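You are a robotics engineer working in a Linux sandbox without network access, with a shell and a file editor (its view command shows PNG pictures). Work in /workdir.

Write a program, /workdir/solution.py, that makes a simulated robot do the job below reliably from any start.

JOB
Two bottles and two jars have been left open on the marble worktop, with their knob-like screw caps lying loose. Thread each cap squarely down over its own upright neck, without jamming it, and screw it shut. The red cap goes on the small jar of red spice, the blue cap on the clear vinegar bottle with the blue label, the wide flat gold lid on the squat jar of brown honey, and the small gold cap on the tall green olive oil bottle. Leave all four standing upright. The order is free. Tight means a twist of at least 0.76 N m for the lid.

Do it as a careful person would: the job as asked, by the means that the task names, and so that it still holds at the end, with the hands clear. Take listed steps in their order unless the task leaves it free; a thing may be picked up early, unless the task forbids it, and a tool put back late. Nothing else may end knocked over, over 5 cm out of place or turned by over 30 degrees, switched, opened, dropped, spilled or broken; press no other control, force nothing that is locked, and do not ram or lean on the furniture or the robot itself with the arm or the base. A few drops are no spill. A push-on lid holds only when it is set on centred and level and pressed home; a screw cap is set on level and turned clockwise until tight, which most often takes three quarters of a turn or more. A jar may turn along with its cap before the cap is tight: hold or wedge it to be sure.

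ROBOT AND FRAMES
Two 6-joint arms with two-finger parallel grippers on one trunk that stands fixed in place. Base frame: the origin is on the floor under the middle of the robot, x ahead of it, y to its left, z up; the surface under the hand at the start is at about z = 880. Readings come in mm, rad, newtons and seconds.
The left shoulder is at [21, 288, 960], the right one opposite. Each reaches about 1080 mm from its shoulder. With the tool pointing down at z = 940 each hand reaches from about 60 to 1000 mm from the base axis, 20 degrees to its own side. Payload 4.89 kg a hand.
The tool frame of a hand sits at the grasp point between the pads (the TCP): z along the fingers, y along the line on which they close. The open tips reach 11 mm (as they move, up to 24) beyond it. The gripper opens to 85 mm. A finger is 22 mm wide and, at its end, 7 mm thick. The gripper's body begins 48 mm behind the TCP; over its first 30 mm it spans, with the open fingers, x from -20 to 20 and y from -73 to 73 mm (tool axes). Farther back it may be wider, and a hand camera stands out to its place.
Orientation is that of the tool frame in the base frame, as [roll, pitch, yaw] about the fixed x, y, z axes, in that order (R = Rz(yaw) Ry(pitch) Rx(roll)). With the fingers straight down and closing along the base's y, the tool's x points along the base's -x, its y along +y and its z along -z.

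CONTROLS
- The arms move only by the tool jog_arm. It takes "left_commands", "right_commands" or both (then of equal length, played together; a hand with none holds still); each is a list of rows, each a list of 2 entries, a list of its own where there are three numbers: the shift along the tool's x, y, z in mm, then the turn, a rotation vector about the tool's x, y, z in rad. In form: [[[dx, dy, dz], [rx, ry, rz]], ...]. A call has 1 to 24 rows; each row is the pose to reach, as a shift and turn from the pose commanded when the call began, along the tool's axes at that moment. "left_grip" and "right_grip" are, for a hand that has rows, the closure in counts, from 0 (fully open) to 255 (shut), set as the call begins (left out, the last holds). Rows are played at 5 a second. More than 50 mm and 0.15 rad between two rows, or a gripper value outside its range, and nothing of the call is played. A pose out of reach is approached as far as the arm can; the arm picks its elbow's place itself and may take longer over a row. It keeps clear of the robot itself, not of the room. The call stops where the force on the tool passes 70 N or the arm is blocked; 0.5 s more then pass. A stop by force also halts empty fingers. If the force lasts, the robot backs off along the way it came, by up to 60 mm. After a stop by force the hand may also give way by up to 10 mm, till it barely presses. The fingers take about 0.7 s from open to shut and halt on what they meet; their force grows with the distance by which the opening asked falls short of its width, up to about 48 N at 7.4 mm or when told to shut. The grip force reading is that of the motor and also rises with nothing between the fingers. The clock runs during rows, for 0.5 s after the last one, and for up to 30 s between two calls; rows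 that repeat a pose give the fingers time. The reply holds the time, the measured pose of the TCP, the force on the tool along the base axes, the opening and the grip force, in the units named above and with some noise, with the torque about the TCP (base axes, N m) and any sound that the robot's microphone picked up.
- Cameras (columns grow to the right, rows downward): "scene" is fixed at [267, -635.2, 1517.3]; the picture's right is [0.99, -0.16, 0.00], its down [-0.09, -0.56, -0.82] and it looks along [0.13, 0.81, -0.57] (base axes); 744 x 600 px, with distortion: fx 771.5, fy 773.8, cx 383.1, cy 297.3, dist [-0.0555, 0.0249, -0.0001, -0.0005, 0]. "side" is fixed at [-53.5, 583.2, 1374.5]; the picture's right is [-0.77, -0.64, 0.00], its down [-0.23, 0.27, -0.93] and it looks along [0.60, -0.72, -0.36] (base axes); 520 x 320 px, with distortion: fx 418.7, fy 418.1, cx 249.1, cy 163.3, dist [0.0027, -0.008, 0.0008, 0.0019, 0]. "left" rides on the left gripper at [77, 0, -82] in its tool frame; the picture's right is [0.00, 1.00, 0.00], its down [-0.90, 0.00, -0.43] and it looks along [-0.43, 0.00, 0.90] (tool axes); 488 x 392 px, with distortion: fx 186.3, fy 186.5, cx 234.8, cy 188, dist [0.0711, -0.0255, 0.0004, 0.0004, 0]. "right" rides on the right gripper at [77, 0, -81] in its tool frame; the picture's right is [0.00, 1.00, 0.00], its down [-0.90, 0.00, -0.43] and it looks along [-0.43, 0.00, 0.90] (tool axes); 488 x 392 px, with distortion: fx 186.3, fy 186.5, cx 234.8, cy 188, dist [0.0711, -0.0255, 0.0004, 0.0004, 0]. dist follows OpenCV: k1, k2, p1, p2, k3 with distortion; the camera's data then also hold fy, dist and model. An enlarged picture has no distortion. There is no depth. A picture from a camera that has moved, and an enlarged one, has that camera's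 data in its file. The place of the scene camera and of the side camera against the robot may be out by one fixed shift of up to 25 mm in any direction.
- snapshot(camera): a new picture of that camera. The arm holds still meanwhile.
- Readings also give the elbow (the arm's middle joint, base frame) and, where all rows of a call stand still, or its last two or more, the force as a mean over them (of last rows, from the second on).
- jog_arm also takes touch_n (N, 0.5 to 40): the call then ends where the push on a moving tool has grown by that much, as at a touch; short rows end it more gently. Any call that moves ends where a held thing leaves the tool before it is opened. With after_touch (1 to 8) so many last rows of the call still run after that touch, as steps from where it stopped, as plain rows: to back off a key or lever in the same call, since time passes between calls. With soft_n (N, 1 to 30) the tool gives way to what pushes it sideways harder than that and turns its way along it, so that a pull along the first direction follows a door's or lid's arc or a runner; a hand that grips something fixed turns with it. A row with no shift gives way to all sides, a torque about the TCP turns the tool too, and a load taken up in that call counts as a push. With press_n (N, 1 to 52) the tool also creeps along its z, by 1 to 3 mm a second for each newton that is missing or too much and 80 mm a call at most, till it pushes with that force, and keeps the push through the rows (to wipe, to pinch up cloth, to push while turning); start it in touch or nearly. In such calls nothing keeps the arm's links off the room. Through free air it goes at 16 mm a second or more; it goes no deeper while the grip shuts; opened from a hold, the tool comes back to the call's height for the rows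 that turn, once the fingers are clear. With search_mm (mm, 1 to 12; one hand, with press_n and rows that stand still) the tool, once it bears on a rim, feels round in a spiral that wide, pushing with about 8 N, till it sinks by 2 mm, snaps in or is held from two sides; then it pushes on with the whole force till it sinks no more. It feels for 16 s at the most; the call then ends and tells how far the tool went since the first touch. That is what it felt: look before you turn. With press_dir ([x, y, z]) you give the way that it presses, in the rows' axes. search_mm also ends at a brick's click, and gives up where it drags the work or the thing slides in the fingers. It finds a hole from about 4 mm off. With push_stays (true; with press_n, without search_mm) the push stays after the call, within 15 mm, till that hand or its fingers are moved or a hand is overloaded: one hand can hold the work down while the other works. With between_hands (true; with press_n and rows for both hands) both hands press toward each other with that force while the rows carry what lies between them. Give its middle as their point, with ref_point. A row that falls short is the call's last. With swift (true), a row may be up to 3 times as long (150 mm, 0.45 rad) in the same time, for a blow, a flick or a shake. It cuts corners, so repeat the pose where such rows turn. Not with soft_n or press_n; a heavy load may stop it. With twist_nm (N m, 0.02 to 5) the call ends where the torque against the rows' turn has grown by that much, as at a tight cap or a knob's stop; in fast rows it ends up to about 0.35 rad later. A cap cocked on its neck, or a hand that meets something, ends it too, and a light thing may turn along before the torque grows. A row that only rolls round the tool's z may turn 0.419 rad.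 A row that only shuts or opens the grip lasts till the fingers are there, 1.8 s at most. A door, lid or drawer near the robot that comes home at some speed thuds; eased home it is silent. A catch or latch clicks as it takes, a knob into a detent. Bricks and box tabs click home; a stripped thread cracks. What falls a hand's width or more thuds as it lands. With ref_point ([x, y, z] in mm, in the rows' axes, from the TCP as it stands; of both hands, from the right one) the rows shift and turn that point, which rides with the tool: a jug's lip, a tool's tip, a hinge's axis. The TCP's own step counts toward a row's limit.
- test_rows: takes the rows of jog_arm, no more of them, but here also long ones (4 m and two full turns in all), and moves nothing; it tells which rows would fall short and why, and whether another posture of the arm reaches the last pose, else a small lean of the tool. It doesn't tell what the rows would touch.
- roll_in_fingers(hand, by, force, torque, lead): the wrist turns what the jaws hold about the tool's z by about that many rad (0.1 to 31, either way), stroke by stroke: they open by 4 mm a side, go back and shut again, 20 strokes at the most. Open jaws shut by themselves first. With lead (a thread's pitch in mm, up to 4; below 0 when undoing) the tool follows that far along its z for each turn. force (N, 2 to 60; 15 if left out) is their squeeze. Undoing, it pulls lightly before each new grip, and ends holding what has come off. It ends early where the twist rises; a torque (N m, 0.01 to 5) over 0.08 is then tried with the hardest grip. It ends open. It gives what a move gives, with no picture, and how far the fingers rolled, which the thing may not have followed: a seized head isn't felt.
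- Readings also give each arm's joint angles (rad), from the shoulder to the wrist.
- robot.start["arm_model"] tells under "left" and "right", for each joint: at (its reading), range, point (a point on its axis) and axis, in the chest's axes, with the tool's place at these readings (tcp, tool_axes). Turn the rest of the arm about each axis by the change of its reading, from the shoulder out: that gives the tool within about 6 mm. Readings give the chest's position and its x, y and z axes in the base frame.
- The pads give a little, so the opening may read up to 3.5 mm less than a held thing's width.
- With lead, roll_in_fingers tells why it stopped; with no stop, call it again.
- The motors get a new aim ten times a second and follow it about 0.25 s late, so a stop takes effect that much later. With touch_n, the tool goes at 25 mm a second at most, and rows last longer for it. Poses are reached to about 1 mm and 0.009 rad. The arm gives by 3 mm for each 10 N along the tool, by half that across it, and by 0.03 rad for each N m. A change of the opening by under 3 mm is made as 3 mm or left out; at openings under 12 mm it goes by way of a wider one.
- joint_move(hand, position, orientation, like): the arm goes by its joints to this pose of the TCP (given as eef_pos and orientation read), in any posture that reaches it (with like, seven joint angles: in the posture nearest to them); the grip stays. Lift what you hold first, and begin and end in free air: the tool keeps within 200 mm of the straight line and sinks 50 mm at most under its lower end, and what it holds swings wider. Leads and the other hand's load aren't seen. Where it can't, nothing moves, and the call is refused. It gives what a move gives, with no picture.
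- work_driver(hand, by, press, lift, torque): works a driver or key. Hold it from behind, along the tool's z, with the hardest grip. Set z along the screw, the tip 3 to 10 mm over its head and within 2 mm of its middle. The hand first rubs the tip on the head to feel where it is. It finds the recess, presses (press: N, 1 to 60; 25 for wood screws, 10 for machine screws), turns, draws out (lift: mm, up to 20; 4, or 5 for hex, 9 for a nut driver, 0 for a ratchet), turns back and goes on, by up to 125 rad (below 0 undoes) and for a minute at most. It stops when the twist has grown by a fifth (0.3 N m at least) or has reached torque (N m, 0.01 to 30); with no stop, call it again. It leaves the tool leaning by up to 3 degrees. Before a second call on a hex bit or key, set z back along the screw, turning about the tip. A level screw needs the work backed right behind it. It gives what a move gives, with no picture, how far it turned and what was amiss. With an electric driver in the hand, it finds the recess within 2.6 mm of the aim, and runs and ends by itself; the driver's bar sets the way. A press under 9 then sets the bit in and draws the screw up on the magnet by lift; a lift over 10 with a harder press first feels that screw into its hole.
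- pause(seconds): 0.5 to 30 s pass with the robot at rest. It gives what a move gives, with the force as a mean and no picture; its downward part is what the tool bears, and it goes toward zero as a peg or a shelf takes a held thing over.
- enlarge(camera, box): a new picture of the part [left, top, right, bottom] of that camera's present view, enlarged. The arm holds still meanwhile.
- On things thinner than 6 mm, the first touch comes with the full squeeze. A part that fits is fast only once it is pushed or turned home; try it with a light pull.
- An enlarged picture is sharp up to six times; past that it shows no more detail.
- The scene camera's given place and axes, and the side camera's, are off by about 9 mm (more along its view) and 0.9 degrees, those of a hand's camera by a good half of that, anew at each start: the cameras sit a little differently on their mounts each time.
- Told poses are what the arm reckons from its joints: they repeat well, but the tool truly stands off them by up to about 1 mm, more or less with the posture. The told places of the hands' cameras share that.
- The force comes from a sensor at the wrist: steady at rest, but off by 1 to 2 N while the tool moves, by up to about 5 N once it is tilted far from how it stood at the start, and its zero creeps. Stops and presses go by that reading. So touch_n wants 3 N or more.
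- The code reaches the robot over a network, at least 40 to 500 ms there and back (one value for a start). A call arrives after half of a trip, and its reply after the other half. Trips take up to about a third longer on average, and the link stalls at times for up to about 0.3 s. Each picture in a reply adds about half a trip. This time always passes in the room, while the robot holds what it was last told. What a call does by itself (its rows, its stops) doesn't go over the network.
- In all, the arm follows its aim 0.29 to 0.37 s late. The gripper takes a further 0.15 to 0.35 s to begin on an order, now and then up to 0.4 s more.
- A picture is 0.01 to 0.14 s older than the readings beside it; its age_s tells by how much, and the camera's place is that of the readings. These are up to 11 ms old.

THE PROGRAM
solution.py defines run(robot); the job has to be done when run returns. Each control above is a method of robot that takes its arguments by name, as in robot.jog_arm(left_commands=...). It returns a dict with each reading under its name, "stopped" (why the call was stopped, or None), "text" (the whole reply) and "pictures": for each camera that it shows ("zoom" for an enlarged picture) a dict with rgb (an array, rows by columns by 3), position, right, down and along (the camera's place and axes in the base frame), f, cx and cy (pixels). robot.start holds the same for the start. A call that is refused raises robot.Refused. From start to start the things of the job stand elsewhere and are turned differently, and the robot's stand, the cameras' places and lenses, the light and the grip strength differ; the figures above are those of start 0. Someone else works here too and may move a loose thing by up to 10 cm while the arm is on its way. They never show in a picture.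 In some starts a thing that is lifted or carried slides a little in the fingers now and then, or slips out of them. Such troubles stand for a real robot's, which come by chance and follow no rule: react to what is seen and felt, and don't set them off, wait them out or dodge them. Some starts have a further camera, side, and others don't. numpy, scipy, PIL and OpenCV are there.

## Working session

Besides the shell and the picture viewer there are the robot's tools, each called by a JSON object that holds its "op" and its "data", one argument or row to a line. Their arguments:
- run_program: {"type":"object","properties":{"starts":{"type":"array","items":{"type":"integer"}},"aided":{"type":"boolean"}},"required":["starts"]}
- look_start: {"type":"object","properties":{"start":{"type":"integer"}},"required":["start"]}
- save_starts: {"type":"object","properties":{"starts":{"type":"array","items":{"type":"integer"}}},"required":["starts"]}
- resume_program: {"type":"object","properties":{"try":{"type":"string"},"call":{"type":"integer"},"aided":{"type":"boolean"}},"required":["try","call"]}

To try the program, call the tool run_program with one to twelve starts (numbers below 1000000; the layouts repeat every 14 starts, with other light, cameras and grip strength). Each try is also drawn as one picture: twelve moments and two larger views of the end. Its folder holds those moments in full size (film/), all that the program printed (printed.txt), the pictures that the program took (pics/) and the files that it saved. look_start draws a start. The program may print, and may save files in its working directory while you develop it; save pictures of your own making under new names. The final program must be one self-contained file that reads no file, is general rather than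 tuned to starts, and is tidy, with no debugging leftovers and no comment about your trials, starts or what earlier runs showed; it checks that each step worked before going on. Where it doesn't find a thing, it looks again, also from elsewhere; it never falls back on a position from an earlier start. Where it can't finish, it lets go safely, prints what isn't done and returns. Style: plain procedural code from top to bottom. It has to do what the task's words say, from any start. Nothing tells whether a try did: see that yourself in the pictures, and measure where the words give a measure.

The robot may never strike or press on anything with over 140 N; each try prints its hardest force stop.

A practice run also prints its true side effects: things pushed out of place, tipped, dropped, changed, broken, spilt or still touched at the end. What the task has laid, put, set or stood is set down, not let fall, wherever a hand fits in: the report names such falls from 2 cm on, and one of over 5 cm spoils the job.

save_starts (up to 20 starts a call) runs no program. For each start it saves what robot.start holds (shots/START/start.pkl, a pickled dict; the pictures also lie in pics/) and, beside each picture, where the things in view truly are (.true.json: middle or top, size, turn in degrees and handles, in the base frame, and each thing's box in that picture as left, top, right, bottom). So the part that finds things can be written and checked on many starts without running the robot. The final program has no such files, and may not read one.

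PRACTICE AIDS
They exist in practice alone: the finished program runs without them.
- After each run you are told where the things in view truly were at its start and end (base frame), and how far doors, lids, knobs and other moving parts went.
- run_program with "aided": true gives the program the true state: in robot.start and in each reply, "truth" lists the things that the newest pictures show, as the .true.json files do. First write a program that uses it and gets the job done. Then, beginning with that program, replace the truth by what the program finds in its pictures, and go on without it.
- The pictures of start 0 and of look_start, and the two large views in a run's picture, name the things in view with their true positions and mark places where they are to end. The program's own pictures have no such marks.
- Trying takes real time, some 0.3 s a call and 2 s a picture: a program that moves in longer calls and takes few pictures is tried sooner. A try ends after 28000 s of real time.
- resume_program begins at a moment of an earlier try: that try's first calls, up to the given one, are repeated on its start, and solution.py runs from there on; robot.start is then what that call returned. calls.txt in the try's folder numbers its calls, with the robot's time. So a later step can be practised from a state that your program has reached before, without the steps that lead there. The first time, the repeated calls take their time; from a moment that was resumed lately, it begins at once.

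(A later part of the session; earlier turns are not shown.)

```bash
cd /workdir/dev; ls; wc -l src/*; cat src/a_head.py src/b_geom.py
```

```text
base.py
brief.py
build.sh
dbg.py
det.py
e1.py
e2.py
e3.py
e4.py
e5.py
e6.py
e7.py
e8.py
e9.py
ed.py
fake.py
kin.py
lg.sh
mk.sh
mot0.py
plan0.py
sheet.py
src
src_017
t1.py
t2.py
t3.py
t4.py
t5.py
t6.py
t7.py
t8.py
t9.py
v2.py
vis.py
   59 src/a_head.py
  132 src/b_geom.py
  199 src/c_move.py
  231 src/d_see.py
  183 src/e_plan.py
   91 src/f_look.py
  323 src/g_steps.py
 1218 total
"""Screw four loose caps onto their bottles and jars.

One hand holds the vessel from the side while the other sets the cap on from above and turns it tight.
Lengths are in mm and angles in rad, in the base frame; heights in the tables are above the worktop.
"""
import itertools

import cv2
import numpy as np
from scipy.optimize import least_squares
from scipy.signal import fftconvolve
from scipy.spatial.distance import cdist
from scipy.spatial.transform import Rotation

# outline: (radius, height) of stacked cylinders; rings: radii of the round edges seen from above;
# patches: (height, radius, share) of discs in which at least that share shows the thing's colour.
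VESSELS = {
    'vinegar bottle': dict(cap='blue cap', width=66, height=233, outline=[(33, 160), (26, 185), (17, 233)],
                           grips=(75, 100, 125), rings=(9, 17), colour='blue', patches=[(213, 20, 0.1)]),
    'spice jar': dict(cap='red cap', width=43, height=100, outline=[(22, 82), (19, 100)],
                      grips=(48, 56), rings=(11, 19), colour='red', patches=[(50, 16, 0.6), (80, 16, 0.6)]),
    'oil bottle': dict(cap='small gold cap', width=62, height=288, outline=[(40, 210), (28, 228), (16, 288)],
                       grips=(90, 125, 160), rings=(9, 17), colour='green',
                       patches=[(120, 28, 0.3), (200, 28, 0.3)]),
    'honey jar': dict(cap='gold lid', width=70, height=96, outline=[(35, 78), (29, 96)],
                      grips=(48, 56), rings=(19, 30), colour='brown', patches=[(50, 24, 0.6), (80, 24, 0.6)]),
}
# depth: how far a cap's lower edge ends under the rim; twist: what it is tightened to (N m);
# firm: the least twist that will do where the pads slip on a narrow cap before that.
CAPS = {
    'blue cap': dict(width=32, height=18, depth=14, rings=(12, 19), colour='blue', twist=0.82, firm=0.4),
    'red cap': dict(width=39, height=18, depth=14, rings=(15, 22), colour='red', twist=0.82, firm=0.45),
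    'gold lid': dict(width=60, height=14, depth=11, rings=(22, 33), colour='gold', twist=1.1, firm=0.85),
    'small gold cap': dict(width=33, height=20, depth=16, rings=(12, 19), colour='gold', twist=0.82, firm=0.4),
}
THINGS = {**VESSELS, **CAPS}
WORKTOP = 880.0
ROUNDS = 16

HANDS = ('left', 'right')
OTHER = {'left': 'right', 'right': 'left'}
SIDE = {'left': 1, 'right': -1}
UP = np.array([0.0, 0.0, 1.0])
DOWN = np.diag([-1.0, 1.0, -1.0])
STILL = [[0, 0, 0], [0, 0, 0]]

# The left arm; the right one is its mirror image.
ARM_FOOT = np.array([60.0, 420.0, 960.0])
JOINT_LOW = np.array([-2.9, -1.6, 0.25, -1.1, -2.85, -2.98])
JOINT_HIGH = np.array([2.9, 1.9, 2.8, 4.7, 2.85, 2.98])
RESTS = np.array([[swivel, -0.27, 1.3, 1.03, np.pi / 2, swivel] for swivel in (-0.75, -0.4, -0.07, 0.25)])
ASIDE = RESTS[0]
ROLLS, ROLL_STEP, STROKE = 42, 0.14, 21
MAST = (-70, 0, 40, 2000)
FINGER_BALLS = 46
CAMERA_PLACE = np.array([77.0, 0.0, -81.0])
CAMERA_AXES = Rotation.from_euler('zy', [np.pi / 2, -0.4445]).as_matrix()


# ---------------------------------------------------------------- the robot's shape

def turn(axis, angle):
    return Rotation.from_euler(axis, angle).as_matrix()


def forward(hand, q):
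    """For rows of joint angles: the tool's places and axes, and balls that cover the arm."""
    q1, q2, q3, q4, q5, q6 = np.atleast_2d(q).T[:, :, None]
    out = np.hstack([np.cos(q1), -np.sin(q1), 0 * q1])
    side = np.cross(UP, out)
    shoulder = ARM_FOOT - 138 * side
    upper_end = shoulder + 425 * (np.sin(q2) * out + np.cos(q2) * UP)
    elbow = upper_end + 131 * side
    wrist1 = elbow + 392 * (np.sin(q2 + q3) * out + np.cos(q2 + q3) * UP)
    wrist2 = wrist1 - 127 * side
    pitch = q2 + q3 - q4
    link = np.cos(pitch) * out - np.sin(pitch) * UP
    wrist3 = wrist2 + 100 * link
    z = -np.cos(q5) * side - np.sin(q5) * np.cross(link, side)
    x = -np.cos(q6) * link + np.sin(q6) * np.cross(z, link)
    rods = [(shoulder + 138 * side, shoulder, 88, 3), (shoulder, upper_end, 56, 8),
            (upper_end - 15 * side, elbow + 10 * side, 64, 3), (elbow, wrist1, 46, 9), (wrist1 + 20 * side, wrist2, 46, 4),
            (wrist2 - 20 * link, wrist3, 46, 4), (wrist3 - 20 * z, wrist3 + 115 * z, 42, 6)]
    centres = np.concatenate([np.linspace(a, b, n, axis=1) for a, b, _, n in rods], 1)
    radii = np.concatenate([np.full(n, r) for _, _, r, n in rods])
    mirror = np.array([1, SIDE[hand], 1])
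    axes = np.stack([x * mirror, np.cross(z * mirror, x * mirror), z * mirror], -1)
    return (wrist3 + 242 * z) * mirror, axes, centres * mirror, radii


def inverse(hand, places, axes, flip=1):
    """Joint angles for tool poses, with the wrist bent one way or the other; nan where out of reach."""
    mirror = np.array([1, SIDE[hand], 1])
    places = np.atleast_2d(places) * mirror
    axes = np.broadcast_to(axes, (len(places), 3, 3))
    x, z = axes[:, :, 0] * mirror, axes[:, :, 2] * mirror
    wrist3 = places - 242 * z - ARM_FOOT
    with np.errstate(invalid='ignore'):
        q1 = -np.arctan2(wrist3[:, 1], wrist3[:, 0]) - np.arcsin(134 / np.hypot(wrist3[:, 0], wrist3[:, 1]))
        out = np.stack([np.cos(q1), -np.sin(q1), 0 * q1], -1)
        q5 = flip * np.arccos(-np.vecdot(z, np.cross(UP, out)))
        pitch = np.arctan2(-flip * np.vecdot(z, out), -flip * z[:, 2])
        link = np.cos(pitch)[:, None] * out - np.sin(pitch)[:, None] * UP
        wrist2 = wrist3 - 100 * link
        reach, rise = np.vecdot(wrist2, out), wrist2[:, 2]
        q3 = np.arccos((reach ** 2 + rise ** 2 - 425 ** 2 - 392 ** 2) / (2 * 425 * 392))
    q2 = np.arctan2(reach, rise) - np.arctan2(392 * np.sin(q3), 425 + 392 * np.cos(q3))
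    q4 = (q2 + q3 - pitch + 1.3) % (2 * np.pi) - 1.3
    q6 = np.arctan2(np.vecdot(x, np.cross(z, link)), -np.vecdot(x, link))
    q = np.stack([q1, q2, q3, q4, q5, q6], -1)
    q[~np.all((q > JOINT_LOW) & (q < JOINT_HIGH), -1) | (np.abs(q5) < 0.3)] = np.nan
    return q


def tip_reach(gap):
    """How far the finger tips reach beyond the TCP at this opening."""
    return np.sqrt(57 ** 2 - (gap / 2 - 6) ** 2) - 32.6


def hand_balls(gap):
    """Balls (x, y, z, radius) in the tool frame that cover the fingers, then the body and the camera."""
    half, tip = gap / 2, tip_reach(gap)
    fingers, body = [], [(79, 0, -96, 22), (55, 0, -112, 10)]
    for s in (-1, 1):
        fingers += [(x, s * (half + 3.5), tip - 3.5, 4) for x in (-8, 0, 8)]
        fingers += [(x, s * (half + 6.5), tip - d, 7) for x in (-5, 5) for d in (12, 23, 34)]
        for x in (-10, 10):
            fingers += [(x, s * y, z, 11) for y, z in np.linspace([half + 21, tip - 50], [58, -60 - 0.28 * gap], 4)]
            fingers += [(x, s * y, z, 11) for y, z in np.linspace([half + 8, tip - 47], [16, -64], 3)]
        body += [(0, s * 12, -67, 21), (0, s * 26, -83, 20), (-43, s * 6, -91, 13), (-43, s * 6, -107, 13)]
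    body += [(26 * np.cos(a), 26 * np.sin(a), -110, 14) for a in np.arange(8) * np.pi / 4]
    return np.array(fingers + body)


def arm_balls(hand, q, gap):
    """Centres (poses x balls x 3) and radii of the balls that cover a hand and then its arm."""
    places, axes, centres, radii = forward(hand, q)
    balls = hand_balls(gap)
    hand_centres = places[:, None] + balls[:, :3] @ axes.transpose(0, 2, 1)
    return np.concatenate([hand_centres, centres], 1), np.concatenate([balls[:, 3], radii])


def posts_of(state, names):
    """Upright cylinders (x, y, radius, top) that cover these things."""
    posts = []
    for name in names:
        thing = THINGS[name]
        outline = thing.get('outline', [(thing['width'] / 2, thing['height'])])
        if name in state['capped']:
            outline = outline + [(CAPS[thing['cap']]['width'] / 2, thing['height'] + 8)]
        posts += [(*state['place'][name], radius, state['table'] + top) for radius, top in outline]
    return posts


def posts_around(state, but=()):
    return posts_of(state, [name for name in state['place'] if name not in but]) + [MAST]


def gap_to_posts(balls, posts):
    """For each pose, the least distance between the balls and the posts; -inf for one out of reach."""
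    centres, radii = balls
    gaps = np.full(centres.shape[:-1], np.inf)
    for x, y, radius, top in posts:
        beside = np.hypot(centres[..., 0] - x, centres[..., 1] - y) - radius
        above = centres[..., 2] - top
        outside = np.hypot(np.maximum(beside, 0), np.maximum(above, 0))
        gaps = np.minimum(gaps, outside + np.minimum(np.maximum(beside, above), 0) - radii)
    return np.nan_to_num(gaps.min(-1), nan=-np.inf)


def gap_to_level(balls, near_x, z):
    """For each pose, how far the balls keep out of the space beyond near_x and under z."""
    centres, radii = balls
    return (np.maximum(near_x - centres[..., 0], centres[..., 2] - z) - radii).min(-1)


def gap_to_arm(balls, other):
    """For each pose, the least distance between the balls and those of the other arm in one pose."""
    centres, radii = balls
    gaps = (cdist(centres.reshape(-1, 3), other[0][0]) - other[1]).min(-1).reshape(centres.shape[:-1]) - radii
    return np.nan_to_num(gaps.min(-1), nan=-np.inf)


def gap_to_own_arm(balls):
    """For each pose, the least distance from a hand and its last link to its own shoulder, upper arm and forearm."""
    centres, radii = balls
    hand, arm = np.r_[:len(radii) - 37, -6:0], np.r_[-37:-14]
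    gaps = np.linalg.norm(centres[:, hand, None] - centres[:, None, arm], axis=-1) - radii[hand, None] - radii[arm]
    return gaps.min((1, 2))
```

```bash
cd /workdir/dev; ls src; cat src/c_*.py
```

```text
a_head.py
b_geom.py
c_move.py
d_see.py
e_plan.py
f_look.py
g_steps.py
# ---------------------------------------------------------------- moving

def pose_of(state, hand):
    now = state['now']
    return np.array(now[hand + '_eef_pos'], float), turn('xyz', now[hand + '_orientation'])


def joints_of(state, hand):
    return np.delete(np.array(state['now'][hand + '_joint angles'], float), 2)


def opening_of(state, hand):
    return float(np.clip(state['now'][hand + '_finger_gap'], 0, 85))


def twist_of(state, hand):
    return state['now'][hand + '_wrist_torque'][2]


def standing_balls(state, hand):
    return arm_balls(hand, joints_of(state, hand), opening_of(state, hand))


def room_for(state, hand, q, but=(), gap=None):
    """For each row of joint angles, the distance to the things and to the other arm, now and when it holds."""
    balls = arm_balls(hand, q, opening_of(state, hand) if gap is None else gap)
    others = [standing_balls(state, OTHER[hand])]
    if state['hold'] and state['hold']['capper'] == hand:
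        others.append(arm_balls(OTHER[hand], state['hold']['way'][0], opening_of(state, OTHER[hand])))
    return np.min([gap_to_posts(balls, posts_around(state, but))] + [gap_to_arm(balls, other) for other in others], 0)


def row_to(start, place, axes):
    return [(start[1].T @ (place - start[0])).tolist(), Rotation.from_matrix(start[1].T @ axes).as_rotvec().tolist()]


def play(state, paths, **options):
    """Run each hand through its list of poses. Returns why the robot stopped early, or None."""
    count = max(len(poses) for poses in paths.values())
    paths = {hand: poses + poses[-1:] * (count - len(poses)) for hand, poses in paths.items()}
    for first in range(0, count, 21):
        rows = {hand + '_commands': [row_to(state['aim'][hand], *pose) for pose in poses[first:first + 21]]
                for hand, poses in paths.items()}
        state['now'] = now = state['robot'].jog_arm(**rows, **options)
        short = 'out of reach' in now['text']
        for hand, poses in paths.items():
            state['aim'][hand] = poses[first:first + 21][-1]
            if now['stopped'] or short or 'press_n' in options:
                place, axes = pose_of(state, hand)
                load = now[hand + '_force'][2] if 'press_n' in options else 0
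                state['aim'][hand] = (place - 0.3 * load * UP, axes)
        if short:
            raise RuntimeError('an arm fell short of its pose')
        if now['stopped']:
            return now['stopped']
    return None


def line(start, end, step=45.0, swivel=0.14):
    """Poses along a straight line, no more than a step or a swivel apart."""
    spin = Rotation.from_matrix(start[1].T @ end[1]).as_rotvec()
    count = int(max(np.linalg.norm(end[0] - start[0]) / step, np.linalg.norm(spin) / swivel)) + 1
    return [(start[0] + (end[0] - start[0]) * t, start[1] @ Rotation.from_rotvec(spin * t).as_matrix())
            for t in np.arange(1, count + 1) / count]


def glide(state, hand, place, axes, step=45.0, **options):
    """Move straight to a pose. Only with touch_n may the move be stopped; then it tells so."""
    poses = line(state['aim'][hand], (place, axes), step)
    stopped = play(state, {hand: poses + poses[-1:]}, **options)
    if stopped and 'touch_n' not in options:
        raise RuntimeError(f'the {hand} hand was stopped on its way')
    return stopped


def settle(state, hand, place, axes):
    """Take out what is left between the measured pose and the wanted one."""
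    for _ in range(3):
        measured = pose_of(state, hand)
        shift, spin = row_to(measured, place, axes)
        if np.linalg.norm(shift) < 0.6 and np.linalg.norm(spin[:2]) < 0.007:
            break
        state['aim'][hand] = measured
        glide(state, hand, place, axes)
    state['aim'][hand] = (place, axes)


def counts(gap):
    return int(np.clip(255 * (1 - gap / 85), 0, 255))


def grip(state, hand, gap):
    play(state, {hand: [state['aim'][hand]]}, **{hand + '_grip': counts(gap)})
    return opening_of(state, hand)


def crossing(hand, start, end):
    """Poses along a straight line, with the hand rolled the way round that the last joint allows."""
    ends = np.vstack([inverse(hand, *start), inverse(hand, *end)])
    if np.isnan(ends).any():
        raise RuntimeError(f'the {hand} hand cannot reach its pose')
    change = ends[1] - ends[0]
    spin = max(abs(change[5] - change[0]), np.abs(change[1:5]).max() / 2,
               Rotation.from_matrix(start[1].T @ end[1]).magnitude())
    count = int(max(np.linalg.norm(end[0] - start[0]) / 45, spin / 0.13)) + 2
    axes = forward(hand, np.linspace(*ends, count))[1]
    return list(zip(np.linspace(start[0], end[0], count)[1:], axes[1:]))


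def travel(state, hand, place, axes, but=(), gap=None):
    """Take a hand that points down to a pose: up as far as needed, across, and down."""
    start = state['aim'][hand]
    ends = np.vstack([inverse(hand, *start), inverse(hand, place, axes)])
    near = np.linalg.norm(place[:2] - start[0][:2]) < 15 and abs(ends[1, 5] - ends[0, 5]) < 0.2
    margin = min(room_for(state, hand, ends, but).min() - 3, 25) if near else 25
    for height in state['table'] + np.arange(0 if near else 100, 460, 20):
        over_start, over_end = [(np.append(p[:2], max(p[2], height)), a) for p, a in (start, (place, axes))]
        if np.isnan(inverse(hand, *over_start)).any() or np.isnan(inverse(hand, *over_end)).any():
            break
        across = crossing(hand, over_start, over_end)
        dense = [pose for a, b in zip([over_start] + across, across) for pose in line(a, b, 15, 0.1)]
        if room_for(state, hand, inverse(hand, *map(np.array, zip(*dense))), but).min() >= margin:
            up = line(start, over_start) + [over_start] if height > start[0][2] else []
            down = [over_end] + line(over_end, (place, axes), 35) if height > place[2] else []
            options = {} if gap is None else {hand + '_grip': counts(gap)}
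            if play(state, {hand: up + across + down + [(place, axes)] * 2}, **options):
                raise RuntimeError(f'the {hand} hand was stopped on its way')
            return
    raise RuntimeError(f'there is no clear way for the {hand} hand')


def swing_route(state, hand, start, goal, other):
    """Joint waypoints that keep an arm high over the worktop and clear of the things and the other arm, if any."""
    posts = posts_around(state)
    margin = min(25, gap_to_posts(arm_balls(hand, [start, goal], 85), posts).min() - 2)

    def clear(a, b, spacing=0.04):
        if a[4] * b[4] < 0 and abs(b[4] - a[4]) < 0.7 * np.abs(b - a).max():
            return False
        balls = arm_balls(hand, np.linspace(a, b, 2 + int(np.abs(b - a).max() / spacing)), 85)
        return (gap_to_level(balls, 230, state['table'] + 170).min() > 0 and gap_to_posts(balls, posts).min() > margin
                and gap_to_own_arm(balls).min() > 5 and gap_to_arm(balls, other).min() > 30)

    if clear(start, goal):
        return [start, goal]
    random = np.random.default_rng(state['round'])
    for spread in np.linspace(0.15, 1.2, 1500 if clear(start, start) and clear(goal, goal) else 0):
        shares = np.sort(random.uniform(0.1, 0.9, (random.integers(1, 3), 1)), 0)
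        vias = start + shares * (goal - start) + spread * random.normal(size=(len(shares), 6)) * [.6, .6, .6, 1, 1, 1]
        route = [start, *vias, goal]
        if np.all((vias > JOINT_LOW) & (vias < JOINT_HIGH)) and np.abs(vias[:, 4]).min() > 0.3:
            if all(clear(a, b, spacing) for spacing in (0.4, 0.04) for a, b in zip(route, route[1:])):
                return route
    return []


def legs_of(route):
    """Waypoints close together along a route; a wrist that bends over does so in one short leg."""
    waypoints = []
    for a, b in zip(route, route[1:]):
        cuts = [0, 1]
        if a[4] * b[4] < 0:
            cuts = sorted(cuts + [(bend - a[4]) / (b[4] - a[4]) for bend in (-0.29, 0.29)])
        for low, high in zip(cuts, cuts[1:]):
            shares = np.linspace(low, high, 2 + int(np.abs(b - a).max() * (high - low) / 0.7))[1:]
            waypoints += [a + (b - a) * share for share in shares]
    return [q for q in waypoints if abs(q[4]) > 0.28]


def swing(state, hand, goal):
    """Move an arm by its joints to any posture high over the worktop."""
    start, other = joints_of(state, hand), standing_balls(state, OTHER[hand])
    route = swing_route(state, hand, start, goal, other) or swing_route(state, hand, goal, start, other)[::-1]
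    if not route:
        raise RuntimeError(f'there is no clear way for the {hand} arm')
    for q in legs_of(route):
        places, axes = forward(hand, q)[:2]
        state['now'] = state['robot'].joint_move(
            hand=hand, position=places[0].tolist(), like=np.insert(q, 2, 0).tolist(),
            orientation=Rotation.from_matrix(axes[0]).as_euler('xyz').tolist())
        state['aim'][hand] = (places[0], axes[0])
        if state['now']['stopped'] or np.abs(joints_of(state, hand) - q).max() > 0.3:
            state['aim'][hand] = pose_of(state, hand)
            raise RuntimeError(f'the {hand} arm was stopped on its way')


def points_down(state, hand):
    return joints_of(state, hand)[4] > 0 and pose_of(state, hand)[1][2, 2] < -0.89


def rest(state, hand, posture=ASIDE):
    """Take an arm out of the way, high on its own side."""
    places, axes = forward(hand, posture)[:2]
    if not points_down(state, hand):
        swing(state, hand, posture)
    elif np.abs(joints_of(state, hand) - posture).max() > 0.03:
        travel(state, hand, places[0], axes[0])
```

```bash
cd /workdir/dev; cat src/d_see.py
```

```text
# ---------------------------------------------------------------- seeing

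def picture(state, hand, zoom, middle):
    """An enlarged picture round a direction (tool axes), with the camera's place as seen from the TCP."""
    whole = state['robot'].start['pictures'][hand]
    height, width = whole['rgb'].shape[:2]
    ray = np.asarray(middle, float) @ CAMERA_AXES
    half = np.array([width, height]) / (2 * zoom)
    centre = np.clip(whole['f'] * ray[:2] / ray[2] + [whole['cx'], whole['cy']], half, [width, height] - half)
    box = np.concatenate([centre - half, centre + half])
    view = dict(state['robot'].enlarge(camera=hand, box=box.tolist())['pictures']['zoom'])
    view['axes'] = Rotation.from_matrix(np.column_stack([view['right'], view['down'], view['along']])).as_matrix()
    view['position'] = pose_of(state, hand)[0] + view['axes'] @ CAMERA_AXES.T @ CAMERA_PLACE
    view['hand'] = hand
    return view


def mounted(view, mount):
    """The camera's true place and axes, given how it sits on its mount (shift and turn)."""
    return view['position'] + view['axes'] @ mount[:3], view['axes'] @ Rotation.from_rotvec(mount[3:6]).as_matrix()


def project(view, mount, points):
    centre, axes = mounted(view, mount)
    local = (points - centre) @ axes
    return view['f'] * local[..., :2] / np.maximum(local[..., 2:], 1e-3) + [view['cx'], view['cy']]


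def unproject(view, mount, pixels, z):
    centre, axes = mounted(view, mount)
    rays = (pixels - [view['cx'], view['cy']]) / view['f'] @ axes[:, :2].T + axes[:, 2]
    return centre + rays * (z - centre[2]) / rays[..., 2:]


def seen_from_above(view, mount, image, xs, ys, z):
    """An image of this view laid onto the level z; nan outside the picture and where the fingers may be."""
    image = image.astype(np.float32)
    image[max(int(view['cy'] + 0.12 * view['f']), 0):] = np.nan
    points = np.stack(np.broadcast_arrays(xs[:, None], ys[None, :], z), -1)
    pixels = np.clip(project(view, mount, points), -9, 9999).astype(np.float32)
    return cv2.remap(image, pixels, None, cv2.INTER_LINEAR, borderValue=(np.nan,) * 4)


def matches(a, b, reach, half=14):
    """Rows (i, j in a, i, j in b) of patches of grain that two maps share."""
    found = []
    margin = half + reach
    for i, j in itertools.product(*(range(margin, n - margin, 16) for n in a.shape)):
        window = np.s_[i - half:i + half + 1, j - half:j + half + 1]
        if not (np.isfinite(a[i, j] + b[i, j]) and 0.004 < a[window].std() < 0.1 and np.isfinite(b[window]).all()):
            continue
        around = np.nan_to_num(b[i - margin:i + margin + 1, j - margin:j + margin + 1])
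        score = cv2.matchTemplate(around, a[window], cv2.TM_CCOEFF_NORMED)
        u, v = np.unravel_index(score.argmax(), score.shape)
        if score[u, v] > 0.65 and 0 < u < 2 * reach and 0 < v < 2 * reach:
            s = score[u - 1:u + 2, v - 1:v + 2]
            mixed = (s[0, 2] + s[2, 0] - s[2, 2] - s[0, 0]) / 4
            bend = [[2 * s[1, 1] - s[2, 1] - s[0, 1], mixed], [mixed, 2 * s[1, 1] - s[1, 2] - s[1, 0]]]
            if np.linalg.eigvalsh(bend)[0] > 0.02:
                du, dv = np.linalg.solve(bend, [(s[2, 1] - s[0, 1]) / 2, (s[1, 2] - s[1, 0]) / 2])
                found.append([i, j, i + u + du - reach, j + v + dv - reach])
    return np.reshape(found, (-1, 4))


def fit_mount(views):
    """The camera's shift and turn on its mount, and the worktop's rise, that make the marble's grain agree."""
    cell = 1.5
    xs, ys = np.arange(180, 850, cell), np.arange(-700, 700, cell)
    spread = np.array([6, 6, 6, 0.01, 0.01, 0.01, 3])
    mount = np.zeros(7)
    for reach, scales in ((30, (4, 1)), (5, (0.7,))):
        z = WORKTOP + mount[6]
        grains = []
        for view in views:
            flat = seen_from_above(view, mount, np.log(view['rgb'].mean(2) + 10), xs, ys, z)
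            grains.append(cv2.GaussianBlur(flat, (5, 5), 0.8) - cv2.GaussianBlur(flat, (17, 17), 4))
        pairs = []
        for i, j in itertools.combinations(range(len(views)), 2):
            found = matches(grains[i], grains[j], reach) * cell + [xs[0], ys[0]] * 2
            pairs.append([(views[k], project(views[k], mount, np.insert(ends, 2, z, axis=1)))
                          for k, ends in ((i, found[:, :2]), (j, found[:, 2:]))])

        def misfit(guess):
            ends = [[unproject(view, guess, pixels, WORKTOP + guess[6]) for view, pixels in pair] for pair in pairs]
            return np.concatenate([(a - b)[:, :2].ravel() for a, b in ends] + [guess / spread])

        for scale in scales:
            fit = least_squares(misfit, mount, loss='cauchy', f_scale=scale, x_scale=spread)
            mount = fit.x
    return mount if np.sum(np.abs(fit.fun) < 1) > 200 else None


def ramp(x, zero, one):
    return np.clip((x - zero) / (one - zero), 0, 1)


def white_of(views):
    """The colour of the marble's brighter half, which stands for white."""
    pixels = np.concatenate([view['rgb'][::4, ::4].reshape(-1, 3) for view in views]).astype(float)
    return np.median(pixels[pixels.sum(1) >= np.median(pixels.sum(1))], 0)


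def colour_map(view, colour):
    """How much each pixel looks like this colour, from 0 to 1."""
    balanced = cv2.GaussianBlur(view['rgb'], (3, 3), 0.7) / white_of([view])
    h, s, v = cv2.split(cv2.cvtColor(balanced.astype(np.float32), cv2.COLOR_RGB2HSV))
    middle, half, soft = {'red': (2, 14, 5), 'gold': (49, 10, 5), 'blue': (222, 16, 10), 'green': (105, 35, 12),
                          'brown': (5, 25, 20)}[colour]
    hue = ramp(np.abs((h - middle + 180) % 360 - 180), half + soft, half)
    if colour == 'red':
        return hue * ramp(s, 0.3, 0.5) * ramp(v, 0.45, 0.65)
    if colour == 'green':
        return hue * ramp(s, 0.08, 0.22) * ramp(v, 0.05, 0.15)
    if colour == 'brown':
        return (0.3 + 0.7 * hue * ramp(s, 0.08, 0.25)) * ramp(v, 0.5, 0.3)
    return hue * (ramp(s, 0.25, 0.45) if colour == 'gold' else ramp(s, 0.12, 0.35)) * ramp(v, 0.2, 0.35)


def ring_kernel(inner, outer, cell):
    """Offsets from the middle as complex numbers, and which of them lie between two radii."""
    steps = np.arange(-int(outer / cell), int(outer / cell) + 1) * cell
    offsets = steps[:, None] + 1j * steps[None, :]
    return offsets, (np.abs(offsets) >= inner) & (np.abs(offsets) <= outer)


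def edge_field(view, mount, xs, ys, z):
    """Edges on the level z as complex numbers: twice the angle of their normal, and a strength up to 1."""
    flat = cv2.GaussianBlur(seen_from_above(view, mount, np.log(view['rgb'] + 25.0), xs, ys, z), (5, 5), 1.1)
    along_x, along_y = np.nan_to_num(np.gradient(flat, axis=(0, 1)))
    field = ((along_x + 1j * along_y) ** 2).sum(2)
    return field / (np.abs(field) + 0.02 ** 2), np.isfinite(flat[..., 0])


def ring_search(state, views, xy, z, rings, reach, cell):
    """The place within reach of xy round which edges on the level z run in rings, and how well (up to 1)."""
    offsets, inside = ring_kernel(*rings, cell)
    rim = len(offsets) // 2
    span = np.arange(-rim - int(reach / cell), rim + int(reach / cell) + 1) * cell
    fields, seen = zip(*(edge_field(view, state['mount'][view['hand']], xy[0] + span, xy[1] + span, z)
                         for view in views))
    field = np.sum(fields, 0)
    support = np.maximum(fftconvolve(np.sum(seen, 0), inside, 'valid'), inside.sum() * min(len(views), 2))
    score = fftconvolve(field, inside * np.exp(-2j * np.angle(offsets)), 'valid').real / support
    u, v = np.unravel_index(score.argmax(), score.shape)
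    centre = complex(span[u + rim], span[v + rim])

    strong = np.abs(field) > 0.4
    points = (span[:, None] + 1j * span[None, :])[strong]
    normals = np.exp(0.5j * np.angle(field[strong]))
    across = np.column_stack([-normals.imag, normals.real])
    for tolerance in (3, 2, 1.5, 1, 1, 1):
        arms = points - centre
        miss = (arms * normals.conj()).imag
        weight = (np.abs(arms) > rings[0]) * (np.abs(arms) < rings[1]) * np.abs(field[strong]) ** 2
        weight = weight / (1 + (miss / tolerance) ** 2) ** 2
        centre += complex(*np.linalg.solve(across.T @ (across * weight[:, None]) + np.eye(2),
                                           across.T @ (weight * miss)))
    return xy + [centre.real, centre.imag], score[u, v]


def looks_of(state, name):
    """What shows of a thing from above: its top's height, its ring radii, its colour and coloured patches."""
    thing = THINGS[name]
    if name in VESSELS and name not in state['capped']:
        return thing['height'] - 4, thing['rings'], thing['colour'], thing['patches']
    cap = CAPS[thing.get('cap', name)]
    top = thing['height'] + (3 if name in VESSELS else -3)
    return top, cap['rings'], cap['colour'], [(top, 0.45 * cap['width'], 0.7)]


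def colour_score(state, views, name, xs, ys):
    """For a grid of places, how well all views agree that the thing's colour is there."""
    _, rings, colour, patches = looks_of(state, name)
    cell = xs[1] - xs[0]
    total, count = np.zeros((2, len(xs), len(ys)))
    for view in views:
        mask = cv2.GaussianBlur(colour_map(view, colour), (0, 0), view['f'] / 300)
        for height, radius, share in patches:
            flat = seen_from_above(view, state['mount'][view['hand']], mask, xs, ys, state['table'] + height)
            disc = ring_kernel(0, radius, cell)[1]
            seen = cv2.filter2D(np.isfinite(flat).astype(np.float32), -1, disc / disc.sum()) > 0.9
            found = np.minimum(cv2.filter2D(np.nan_to_num(flat), -1, disc / disc.sum()) / share, 1)
            if name in CAPS:
                border = ring_kernel(rings[1] + 2, rings[1] + 10, cell)[1]
                found *= ramp(cv2.filter2D(np.nan_to_num(flat), -1, border / border.sum()), 0.6, 0.1)
            total += seen * np.log(np.maximum(found, 0) + 0.1) / len(patches)
            count += seen / len(patches)
    return np.exp((total + 0.5 * np.log(0.1)) / (count + 0.5))


def find(state, views, name, found):
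    """Where a thing stands, by its colour and its round top, apart from those found already; or None."""
    xs, ys = np.arange(200, 720, 4.0), np.arange(-620, 560, 4.0)
    score = colour_score(state, views, name, xs, ys)
    for other, xy in found.items():
        apart = (THINGS[name]['width'] + THINGS[other]['width']) / 2 - 8
        score[np.hypot(xs[:, None] - xy[0], ys - xy[1]) < apart] = 0
    top, rings = looks_of(state, name)[:2]
    candidates = []
    for _ in range(4):
        u, v = np.unravel_index(score.argmax(), score.shape)
        xy, roundness = ring_search(state, views, np.array([xs[u], ys[v]]), state['table'] + top, rings,
                                    12 if name in CAPS else 24, 0.8)
        candidates.append(((score[u, v] - 0.1) * roundness, score[u, v], roundness, xy))
        score[np.hypot(xs[:, None] - xs[u], ys - ys[v]) < 30] = 0
    _, colourful, roundness, xy = max(candidates, key=lambda candidate: candidate[0])
    return xy if colourful > 0.3 and roundness > 0.12 else None


def find_all(state, views):
    """The places of the vessels and of the caps that lie loose, and the names of those that don't show."""
    elsewhere = [VESSELS[name]['cap'] for name in state['capped']] + list(state['carried'].values())
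    found, missing = {}, []
    for name in THINGS:
        if name not in elsewhere:
            xy = find(state, views, name, found)
            if xy is None:
                missing.append(name)
            else:
                found[name] = xy
    return found, missing


def squareness(state, view, xy):
    """The direction that the faces of the square bottle point in, from the edges of its shoulder."""
    offsets, inside = ring_kernel(26, 40, 0.5)
    span = offsets[:, 0].real
    field = edge_field(view, state['mount'][view['hand']], xy[0] + span, xy[1] + span, state['table'] + 200)[0]
    return np.angle(np.sum(field[inside] ** 2)) / 4
```

```bash
cd /workdir/dev; cat src/e_plan.py src/f_look.py
```

```text
# ---------------------------------------------------------------- planning

def rolled(hand, place):
    """Joint angles and tool axes for all rolls of a hand that points down, in clockwise order."""
    q = np.vstack([inverse(hand, place, DOWN), inverse(hand, place, turn('z', 1.0) @ DOWN)])
    q = np.tile(q[np.argmax(np.isfinite(q[:, 0]))], (ROLLS, 1))
    q[:, 5] = -SIDE[hand] * ROLL_STEP * (np.arange(ROLLS) - (ROLLS - 1) / 2)
    return q, forward(hand, q)[1]


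def column(state, place):
    """Places from this one straight up to over the tallest bottle."""
    return place + np.arange(0, max(state['table'] + 340 - place[2], 1), 25)[:, None] * UP


def room_by_roll(state, hand, place, gap, but):
    """Tool axes for all rolls at a place, and the room that the hand has there and on its way down."""
    axes = rolled(hand, place)[1]
    posts = posts_around(state, but)
    return axes, np.array([gap_to_posts(arm_balls(hand, inverse(hand, column(state, place), a), gap), posts).min()
                           for a in axes])


def plan_look(state, hand, name, roll):
    """The lowest pose, with the last joint near roll, that has the camera straight over a thing and room round it."""
    top = state['table'] + looks_of(state, name)[0]
    camera = CAMERA_PLACE + CAMERA_AXES @ state['mount'][hand][:3]
    now = state['aim'][hand][1]
    rolls = [turn('z', a + np.arctan2(-now[1, 0], -now[0, 0])) @ DOWN for a in np.radians(np.arange(0, 360, 15))]
    options = []
    for distance, axes in itertools.product(range(165, 440, 30), rolls):
        place = np.append(state['place'][name], top + distance) - axes @ camera
        q = inverse(hand, place, axes)[0]
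        if np.isfinite(q).all():
            options.append((distance + 25 * abs(q[5] - roll), place, axes))
    for _, place, axes in sorted(options, key=lambda option: option[0]):
        if room_for(state, hand, inverse(hand, column(state, place), axes)).min() > 25:
            return place, axes
    raise RuntimeError(f'there is no room to look at the {name}')


def cap_grip(state, cap, xy, bottom):
    """The TCP for fingers round a cap whose lower edge is that high over the worktop."""
    return np.append(xy, state['table'] + bottom + 3 + tip_reach(CAPS[cap]['width']))


def plan_pick(state, hand, cap, xy):
    """The pose in which the open fingers have most room round a cap that lies at xy, and that room."""
    place = cap_grip(state, cap, xy, 0)
    axes, room = room_by_roll(state, hand, place, CAPS[cap]['width'] + 16, [cap])
    detour = np.nan_to_num(np.abs(rolled(hand, place)[0][:, 5] - joints_of(state, hand)[5]))
    best = np.argmax(np.minimum(room, 30) - detour)
    return place, axes[best], room[best]


def plan_spot(state, hand, cap):
    """The pose in which to set a cap down with room round it, as near as may be to where it lay."""
    for shift in sorted(itertools.product(range(-60, 61, 20), range(-200, 201, 20)), key=np.linalg.norm):
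        xy = state['home'][cap] + shift
        if state['front'] - 5 < xy[0] < state['front'] + 90:
            place, axes, room = plan_pick(state, hand, cap, xy)
            if room > 18:
                return place, axes
    raise RuntimeError(f'there is no free spot for the {cap}')


def longest_run(good):
    """The indices of the longest run of true values."""
    edges = np.flatnonzero(np.diff(np.concatenate([[0], good, [0]]))).reshape(-1, 2)
    return np.arange(*max(edges, key=lambda run: run[1] - run[0], default=(0, 0)))


def holding_axes(heading, tilt, camera_up):
    z = np.array([np.cos(heading) * np.cos(tilt), np.sin(heading) * np.cos(tilt), -np.sin(tilt)])
    y = camera_up * np.array([np.sin(heading), -np.cos(heading), 0])
    return np.column_stack([np.cross(y, z), y, z])


def holding_places(state, name, axes, height):
    """The holding hand's TCP round a vessel, drawn back from it, and high over that."""
    width = VESSELS[name]['width']
    closed = np.append(state['place'][name], state['table'] + height) - (tip_reach(width) - 11) * axes[:, 2]
    back = closed - (width / 2 + 45) * axes[:, 2] * [1, 1, 0] / np.hypot(*axes[:2, 2])
    lowest = min(height - 60, height + 100 * axes[2, 0])
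    return closed, back, back + (215 - lowest) * UP


def side_holds(state, name, holder, gap):
    """The easiest ways for a hand to take a vessel from the side: (ease, tool axes, height, joint angles)."""
    vessel = VESSELS[name]
    posts, own = posts_around(state, [name, vessel['cap']]), posts_of(state, [name])
    headings = np.radians(np.arange(-80, 81, 10))
    if name == 'oil bottle':
        headings = [a for a in state['faces'] + np.arange(-2, 3) * np.pi / 2 if abs(a) < 1.75]
    holds = []
    for heading, tilt, camera_up, height, flip in itertools.product(
            headings, np.radians([4, 8, 13, 20, 30]), (1, -1), vessel['grips'], (-1, 1)):
        axes = holding_axes(heading, tilt, camera_up)
        closed, back, high = holding_places(state, name, axes, height)
        q = inverse(holder, np.vstack([np.linspace(closed, back, 5), np.linspace(back, high, 8)]), axes, flip)
        if np.isnan(q).any() or np.abs(np.diff(q, axis=0)).max() > 0.5 or np.abs(np.abs(q[:, 4]) - 1.5).max() > 1.1:
            continue
        centres, radii = balls = arm_balls(holder, q, gap)
        room = min(gap_to_posts(balls, posts).min(), 2 * gap_to_level(balls, 230, state['table']).min(),
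                   gap_to_level(balls, state['place'][name][0] + 70, state['table'] + 175).min() + 20,
                   gap_to_level((centres[-1], radii), 230, state['table'] + 175) + 7,
                   gap_to_posts((centres[:, FINGER_BALLS:], radii[FINGER_BALLS:]), own).min() + 10)
        if room > 8 and gap_to_own_arm(balls).min() > 10:
            failures = sum(np.abs(q[0] - failed).max() < 0.3 for failed in state['failed'][holder])
            ease = min(room, 20) - 3 * abs(heading) - 5 * tilt + 6 * abs(np.sin(q[0, 4])) - 20 * failures
            holds.append((ease, axes, height, q))
    return sorted(holds, key=lambda hold: -hold[0])[:150]


def plans_for(state, name, capper):
    """Ways for one hand to turn a vessel's cap while the other holds the vessel, each with a score."""
    vessel, holder = VESSELS[name], OTHER[capper]
    cap = vessel['cap']
    pick_room = 20 if name in state['capped'] else min(plan_pick(state, capper, cap, state['place'][cap])[2], 20)
    place = cap_grip(state, cap, state['place'][name], vessel['height'] - CAPS[cap]['depth'])
    capper_room = room_by_roll(state, capper, place, CAPS[cap]['width'] + 12, [name, cap])[1]
    if pick_room < 5 or capper_room.max() < 12:
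        return []
    capper_balls = [arm_balls(capper, rolled(capper, place + rise * UP)[0], CAPS[cap]['width'] + 12)
                    for rise in (0, 20, 45)]
    waiting = [arm_balls(capper, posture, 85) for posture in RESTS]
    gap = min(85, vessel['width'] + 24)
    plans = []
    for ease, axes, height, q in side_holds(state, name, holder, gap):
        holder_balls = arm_balls(holder, q[0], vessel['width'])
        between = np.min([gap_to_arm(balls, holder_balls) for balls in capper_balls], 0)
        run = longest_run((capper_room > 12) & (between > 8))
        if len(run) < 8:
            continue
        rolls = run[max(len(run) - STROKE, 0) // 2:][:STROKE]
        passing = np.minimum([gap_to_arm(arm_balls(holder, q, gap), balls).min() for balls in waiting], 120)
        if passing.max() > 40:
            score = ease + pick_room + 0.5 * len(rolls) + min(between[rolls].min(), 20) + 0.1 * passing.max()
            plans.append(dict(score=score, name=name, cap=cap, capper=capper, holder=holder, gap=gap, axes=axes,
                              height=height, way=q, rolls=rolls, wait=RESTS[passing.argmax()]))
    return plans


def plan_closing(state, name):
    """The best plan for a vessel in which the holder has a way past the waiting capper; None if there is none."""
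    plans = [plan for capper in HANDS for plan in plans_for(state, name, capper)]
    for plan in sorted(plans, key=lambda plan: -plan['score']):
        if swing_route(state, plan['holder'], ASIDE, plan['way'][-1], arm_balls(plan['capper'], plan['wait'], 85)):
            return plan
    return None


def neck_grip(state, name, xy):
    """The TCP for fingers round a vessel's top, and their opening on the way there."""
    vessel = VESSELS[name]
    return cap_grip(state, vessel['cap'], xy, vessel['height'] - 16), CAPS[vessel['cap']]['width'] + 14


def plan_shift(state, crowded):
    """The vessel, hand, tool axes and new place, near where it was found, that give a crowded thing most room."""
    def crowding(places):
        return sum(max(0, 180 - np.linalg.norm(places[name] - places[crowded])) ** 2 * vessel['height']
                   for name, vessel in VESSELS.items() if name != crowded)

    options = []
    for name, angle in itertools.product(VESSELS, np.radians(np.arange(110, 251, 20))):
        spot = state['home'][name] + 42 * np.array([np.cos(angle), np.sin(angle)])
        way = np.insert(np.linspace(state['place'][name], spot, 8), 2, state['table'], axis=1)[:, None]
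        room = gap_to_posts((way, VESSELS[name]['outline'][0][0]), posts_around(state, [name]))
        gain = crowding(state['place']) - crowding({**state['place'], name: spot})
        if gain > 0 and room.min() > min(15, room[0] - 1) and spot[0] > state['front']:
            options.append((gain, name, spot))
    for (_, name, spot), hand in itertools.product(sorted(options, key=lambda option: -option[0]), HANDS):
        place, gap = neck_grip(state, name, state['place'][name])
        axes, room = room_by_roll(state, hand, place, gap, [name])
        there = neck_grip(state, name, spot)[0]
        room = np.minimum(room, [room_for(state, hand, inverse(hand, column(state, there), a), [name], gap).min()
                                 for a in axes])
        if room.max() > 12:
            return name, hand, axes[room.argmax()], spot
    raise RuntimeError(f'no room can be made round the {crowded}')


# ---------------------------------------------------------------- looking round

def look_with_both(state, poses, zoom, middle):
    """Take both hands, high over everything, to their poses, and a picture from each."""
    paths = {hand: crossing(hand, state['aim'][hand], poses[hand]) + [poses[hand]] * 2 for hand in HANDS}
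    if play(state, paths, **{hand + '_grip': 0 for hand in HANDS if hand not in state['carried']}):
        raise RuntimeError('a hand was stopped on its way')
    return [picture(state, hand, zoom, middle) for hand in HANDS]


def calibrate(state):
    """Find how the hands' cameras sit on their mounts, from views of the marble at several rolls and leans."""
    views = []
    for shift in (0, 50):
        for x, y, roll, lean in ((330, 230, 0, -0.35), (570, 230, 0, 0.44), (430, 360, 0, 0), (430, 220, 1.5, 0),
                                 (430, 220, 0, 0), (430, 220, -1.5, 0), (430, 220, -2.7, 0)):
            poses = {hand: (np.array([x, SIDE[hand] * (y + shift), WORKTOP + 395]),
                            turn('z', SIDE[hand] * roll) @ turn('y', lean) @ DOWN) for hand in HANDS}
            views += look_with_both(state, poses, 2, (-0.185, 0, 1))
        mounts = {hand: fit_mount([view for view in views if view['hand'] == hand]) for hand in HANDS}
        if all(mount is not None for mount in mounts.values()):
            state['mount'] = mounts
            state['table'] = WORKTOP + np.mean([mount[6] for mount in mounts.values()])
            return
    raise RuntimeError('the cameras could not be calibrated')


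def survey(state):
    """Find the vessels and the loose caps, looking again from elsewhere if need be. Returns what doesn't show."""
    views = []
    for x, shift in ((480, 0), (390, 60), (540, -50)):
        for y in (320, 180, 40):
            poses = {hand: (np.array([x, y + shift - 450 * (hand == 'right'), state['table'] + 410]), DOWN)
                     for hand in HANDS}
            views += look_with_both(state, poses, 1.4, (-0.1, 0, 1))
        found, missing = find_all(state, views)
        if not missing:
            break
    for name in VESSELS:
        if name in missing or VESSELS[name]['cap'] in missing:
            # The cap may have come off this neck, or fallen onto it.
            capped = state['capped'] ^ {name}
            found_so, missing_so = find_all({**state, 'capped': capped}, views)
            if len(missing_so) < len(missing):
                found, missing, state['capped'] = found_so, missing_so, capped
    state['tight'] &= state['capped']
    for name, xy in found.items():
        if name not in state['place'] or np.linalg.norm(xy - state['place'][name]) > 15:
            state['home'][name] = xy
    state['place'] = {name: xy for name, xy in state['place'].items() if name in VESSELS} | found
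    if found:
        state.setdefault('front', min(xy[0] for xy in found.values()))
    return missing


def sight(state, hand, name, roll=None):
    """Look straight down on a thing and note just where it is; fail if it has been moved."""
    thought = state['place'][name]
    top, rings = looks_of(state, name)[:2]
    for _ in range(3):
        place, axes = plan_look(state, hand, name, joints_of(state, hand)[5] if roll is None else roll)
        travel(state, hand, place, axes)
        settle(state, hand, place, axes)
        view = picture(state, hand, 3 if rings[1] > 25 else 4, UP)
        xy, roundness = ring_search(state, [view], state['place'][name], state['table'] + top, rings, 12, 0.25)
        if roundness < 0.18 or np.linalg.norm(xy - thought) > 8:
            break
        off_centre = np.linalg.norm(xy - state['place'][name])
        state['place'][name] = xy
        if off_centre < 4:
            if name == 'oil bottle':
                state['faces'] = squareness(state, view, xy)
            return
    raise RuntimeError(f'the {name} is no longer where it was seen')


def trim_mount(state, hand, name):
    """Take out what is left of a camera's sideways error, from looks at one neck under three rolls."""
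    rows, seen = [], []
    for roll in (-2.1, 0, 2.1):
        sight(state, hand, name, roll)
        rows.append(np.hstack([np.eye(2), state['aim'][hand][1][:2, :2]]))
        seen.append(state['place'][name])
    fit, misfit = np.linalg.lstsq(np.vstack(rows), np.concatenate(seen))[:2]
    if len(misfit) == 0 or misfit[0] > 4:
        raise RuntimeError(f'the {name} did not stay in place')
    state['mount'][hand][:3] -= np.append(fit[2:], 0) @ CAMERA_AXES
    state['place'][name] = fit[:2]
    state['trimmed'].add(hand)
```

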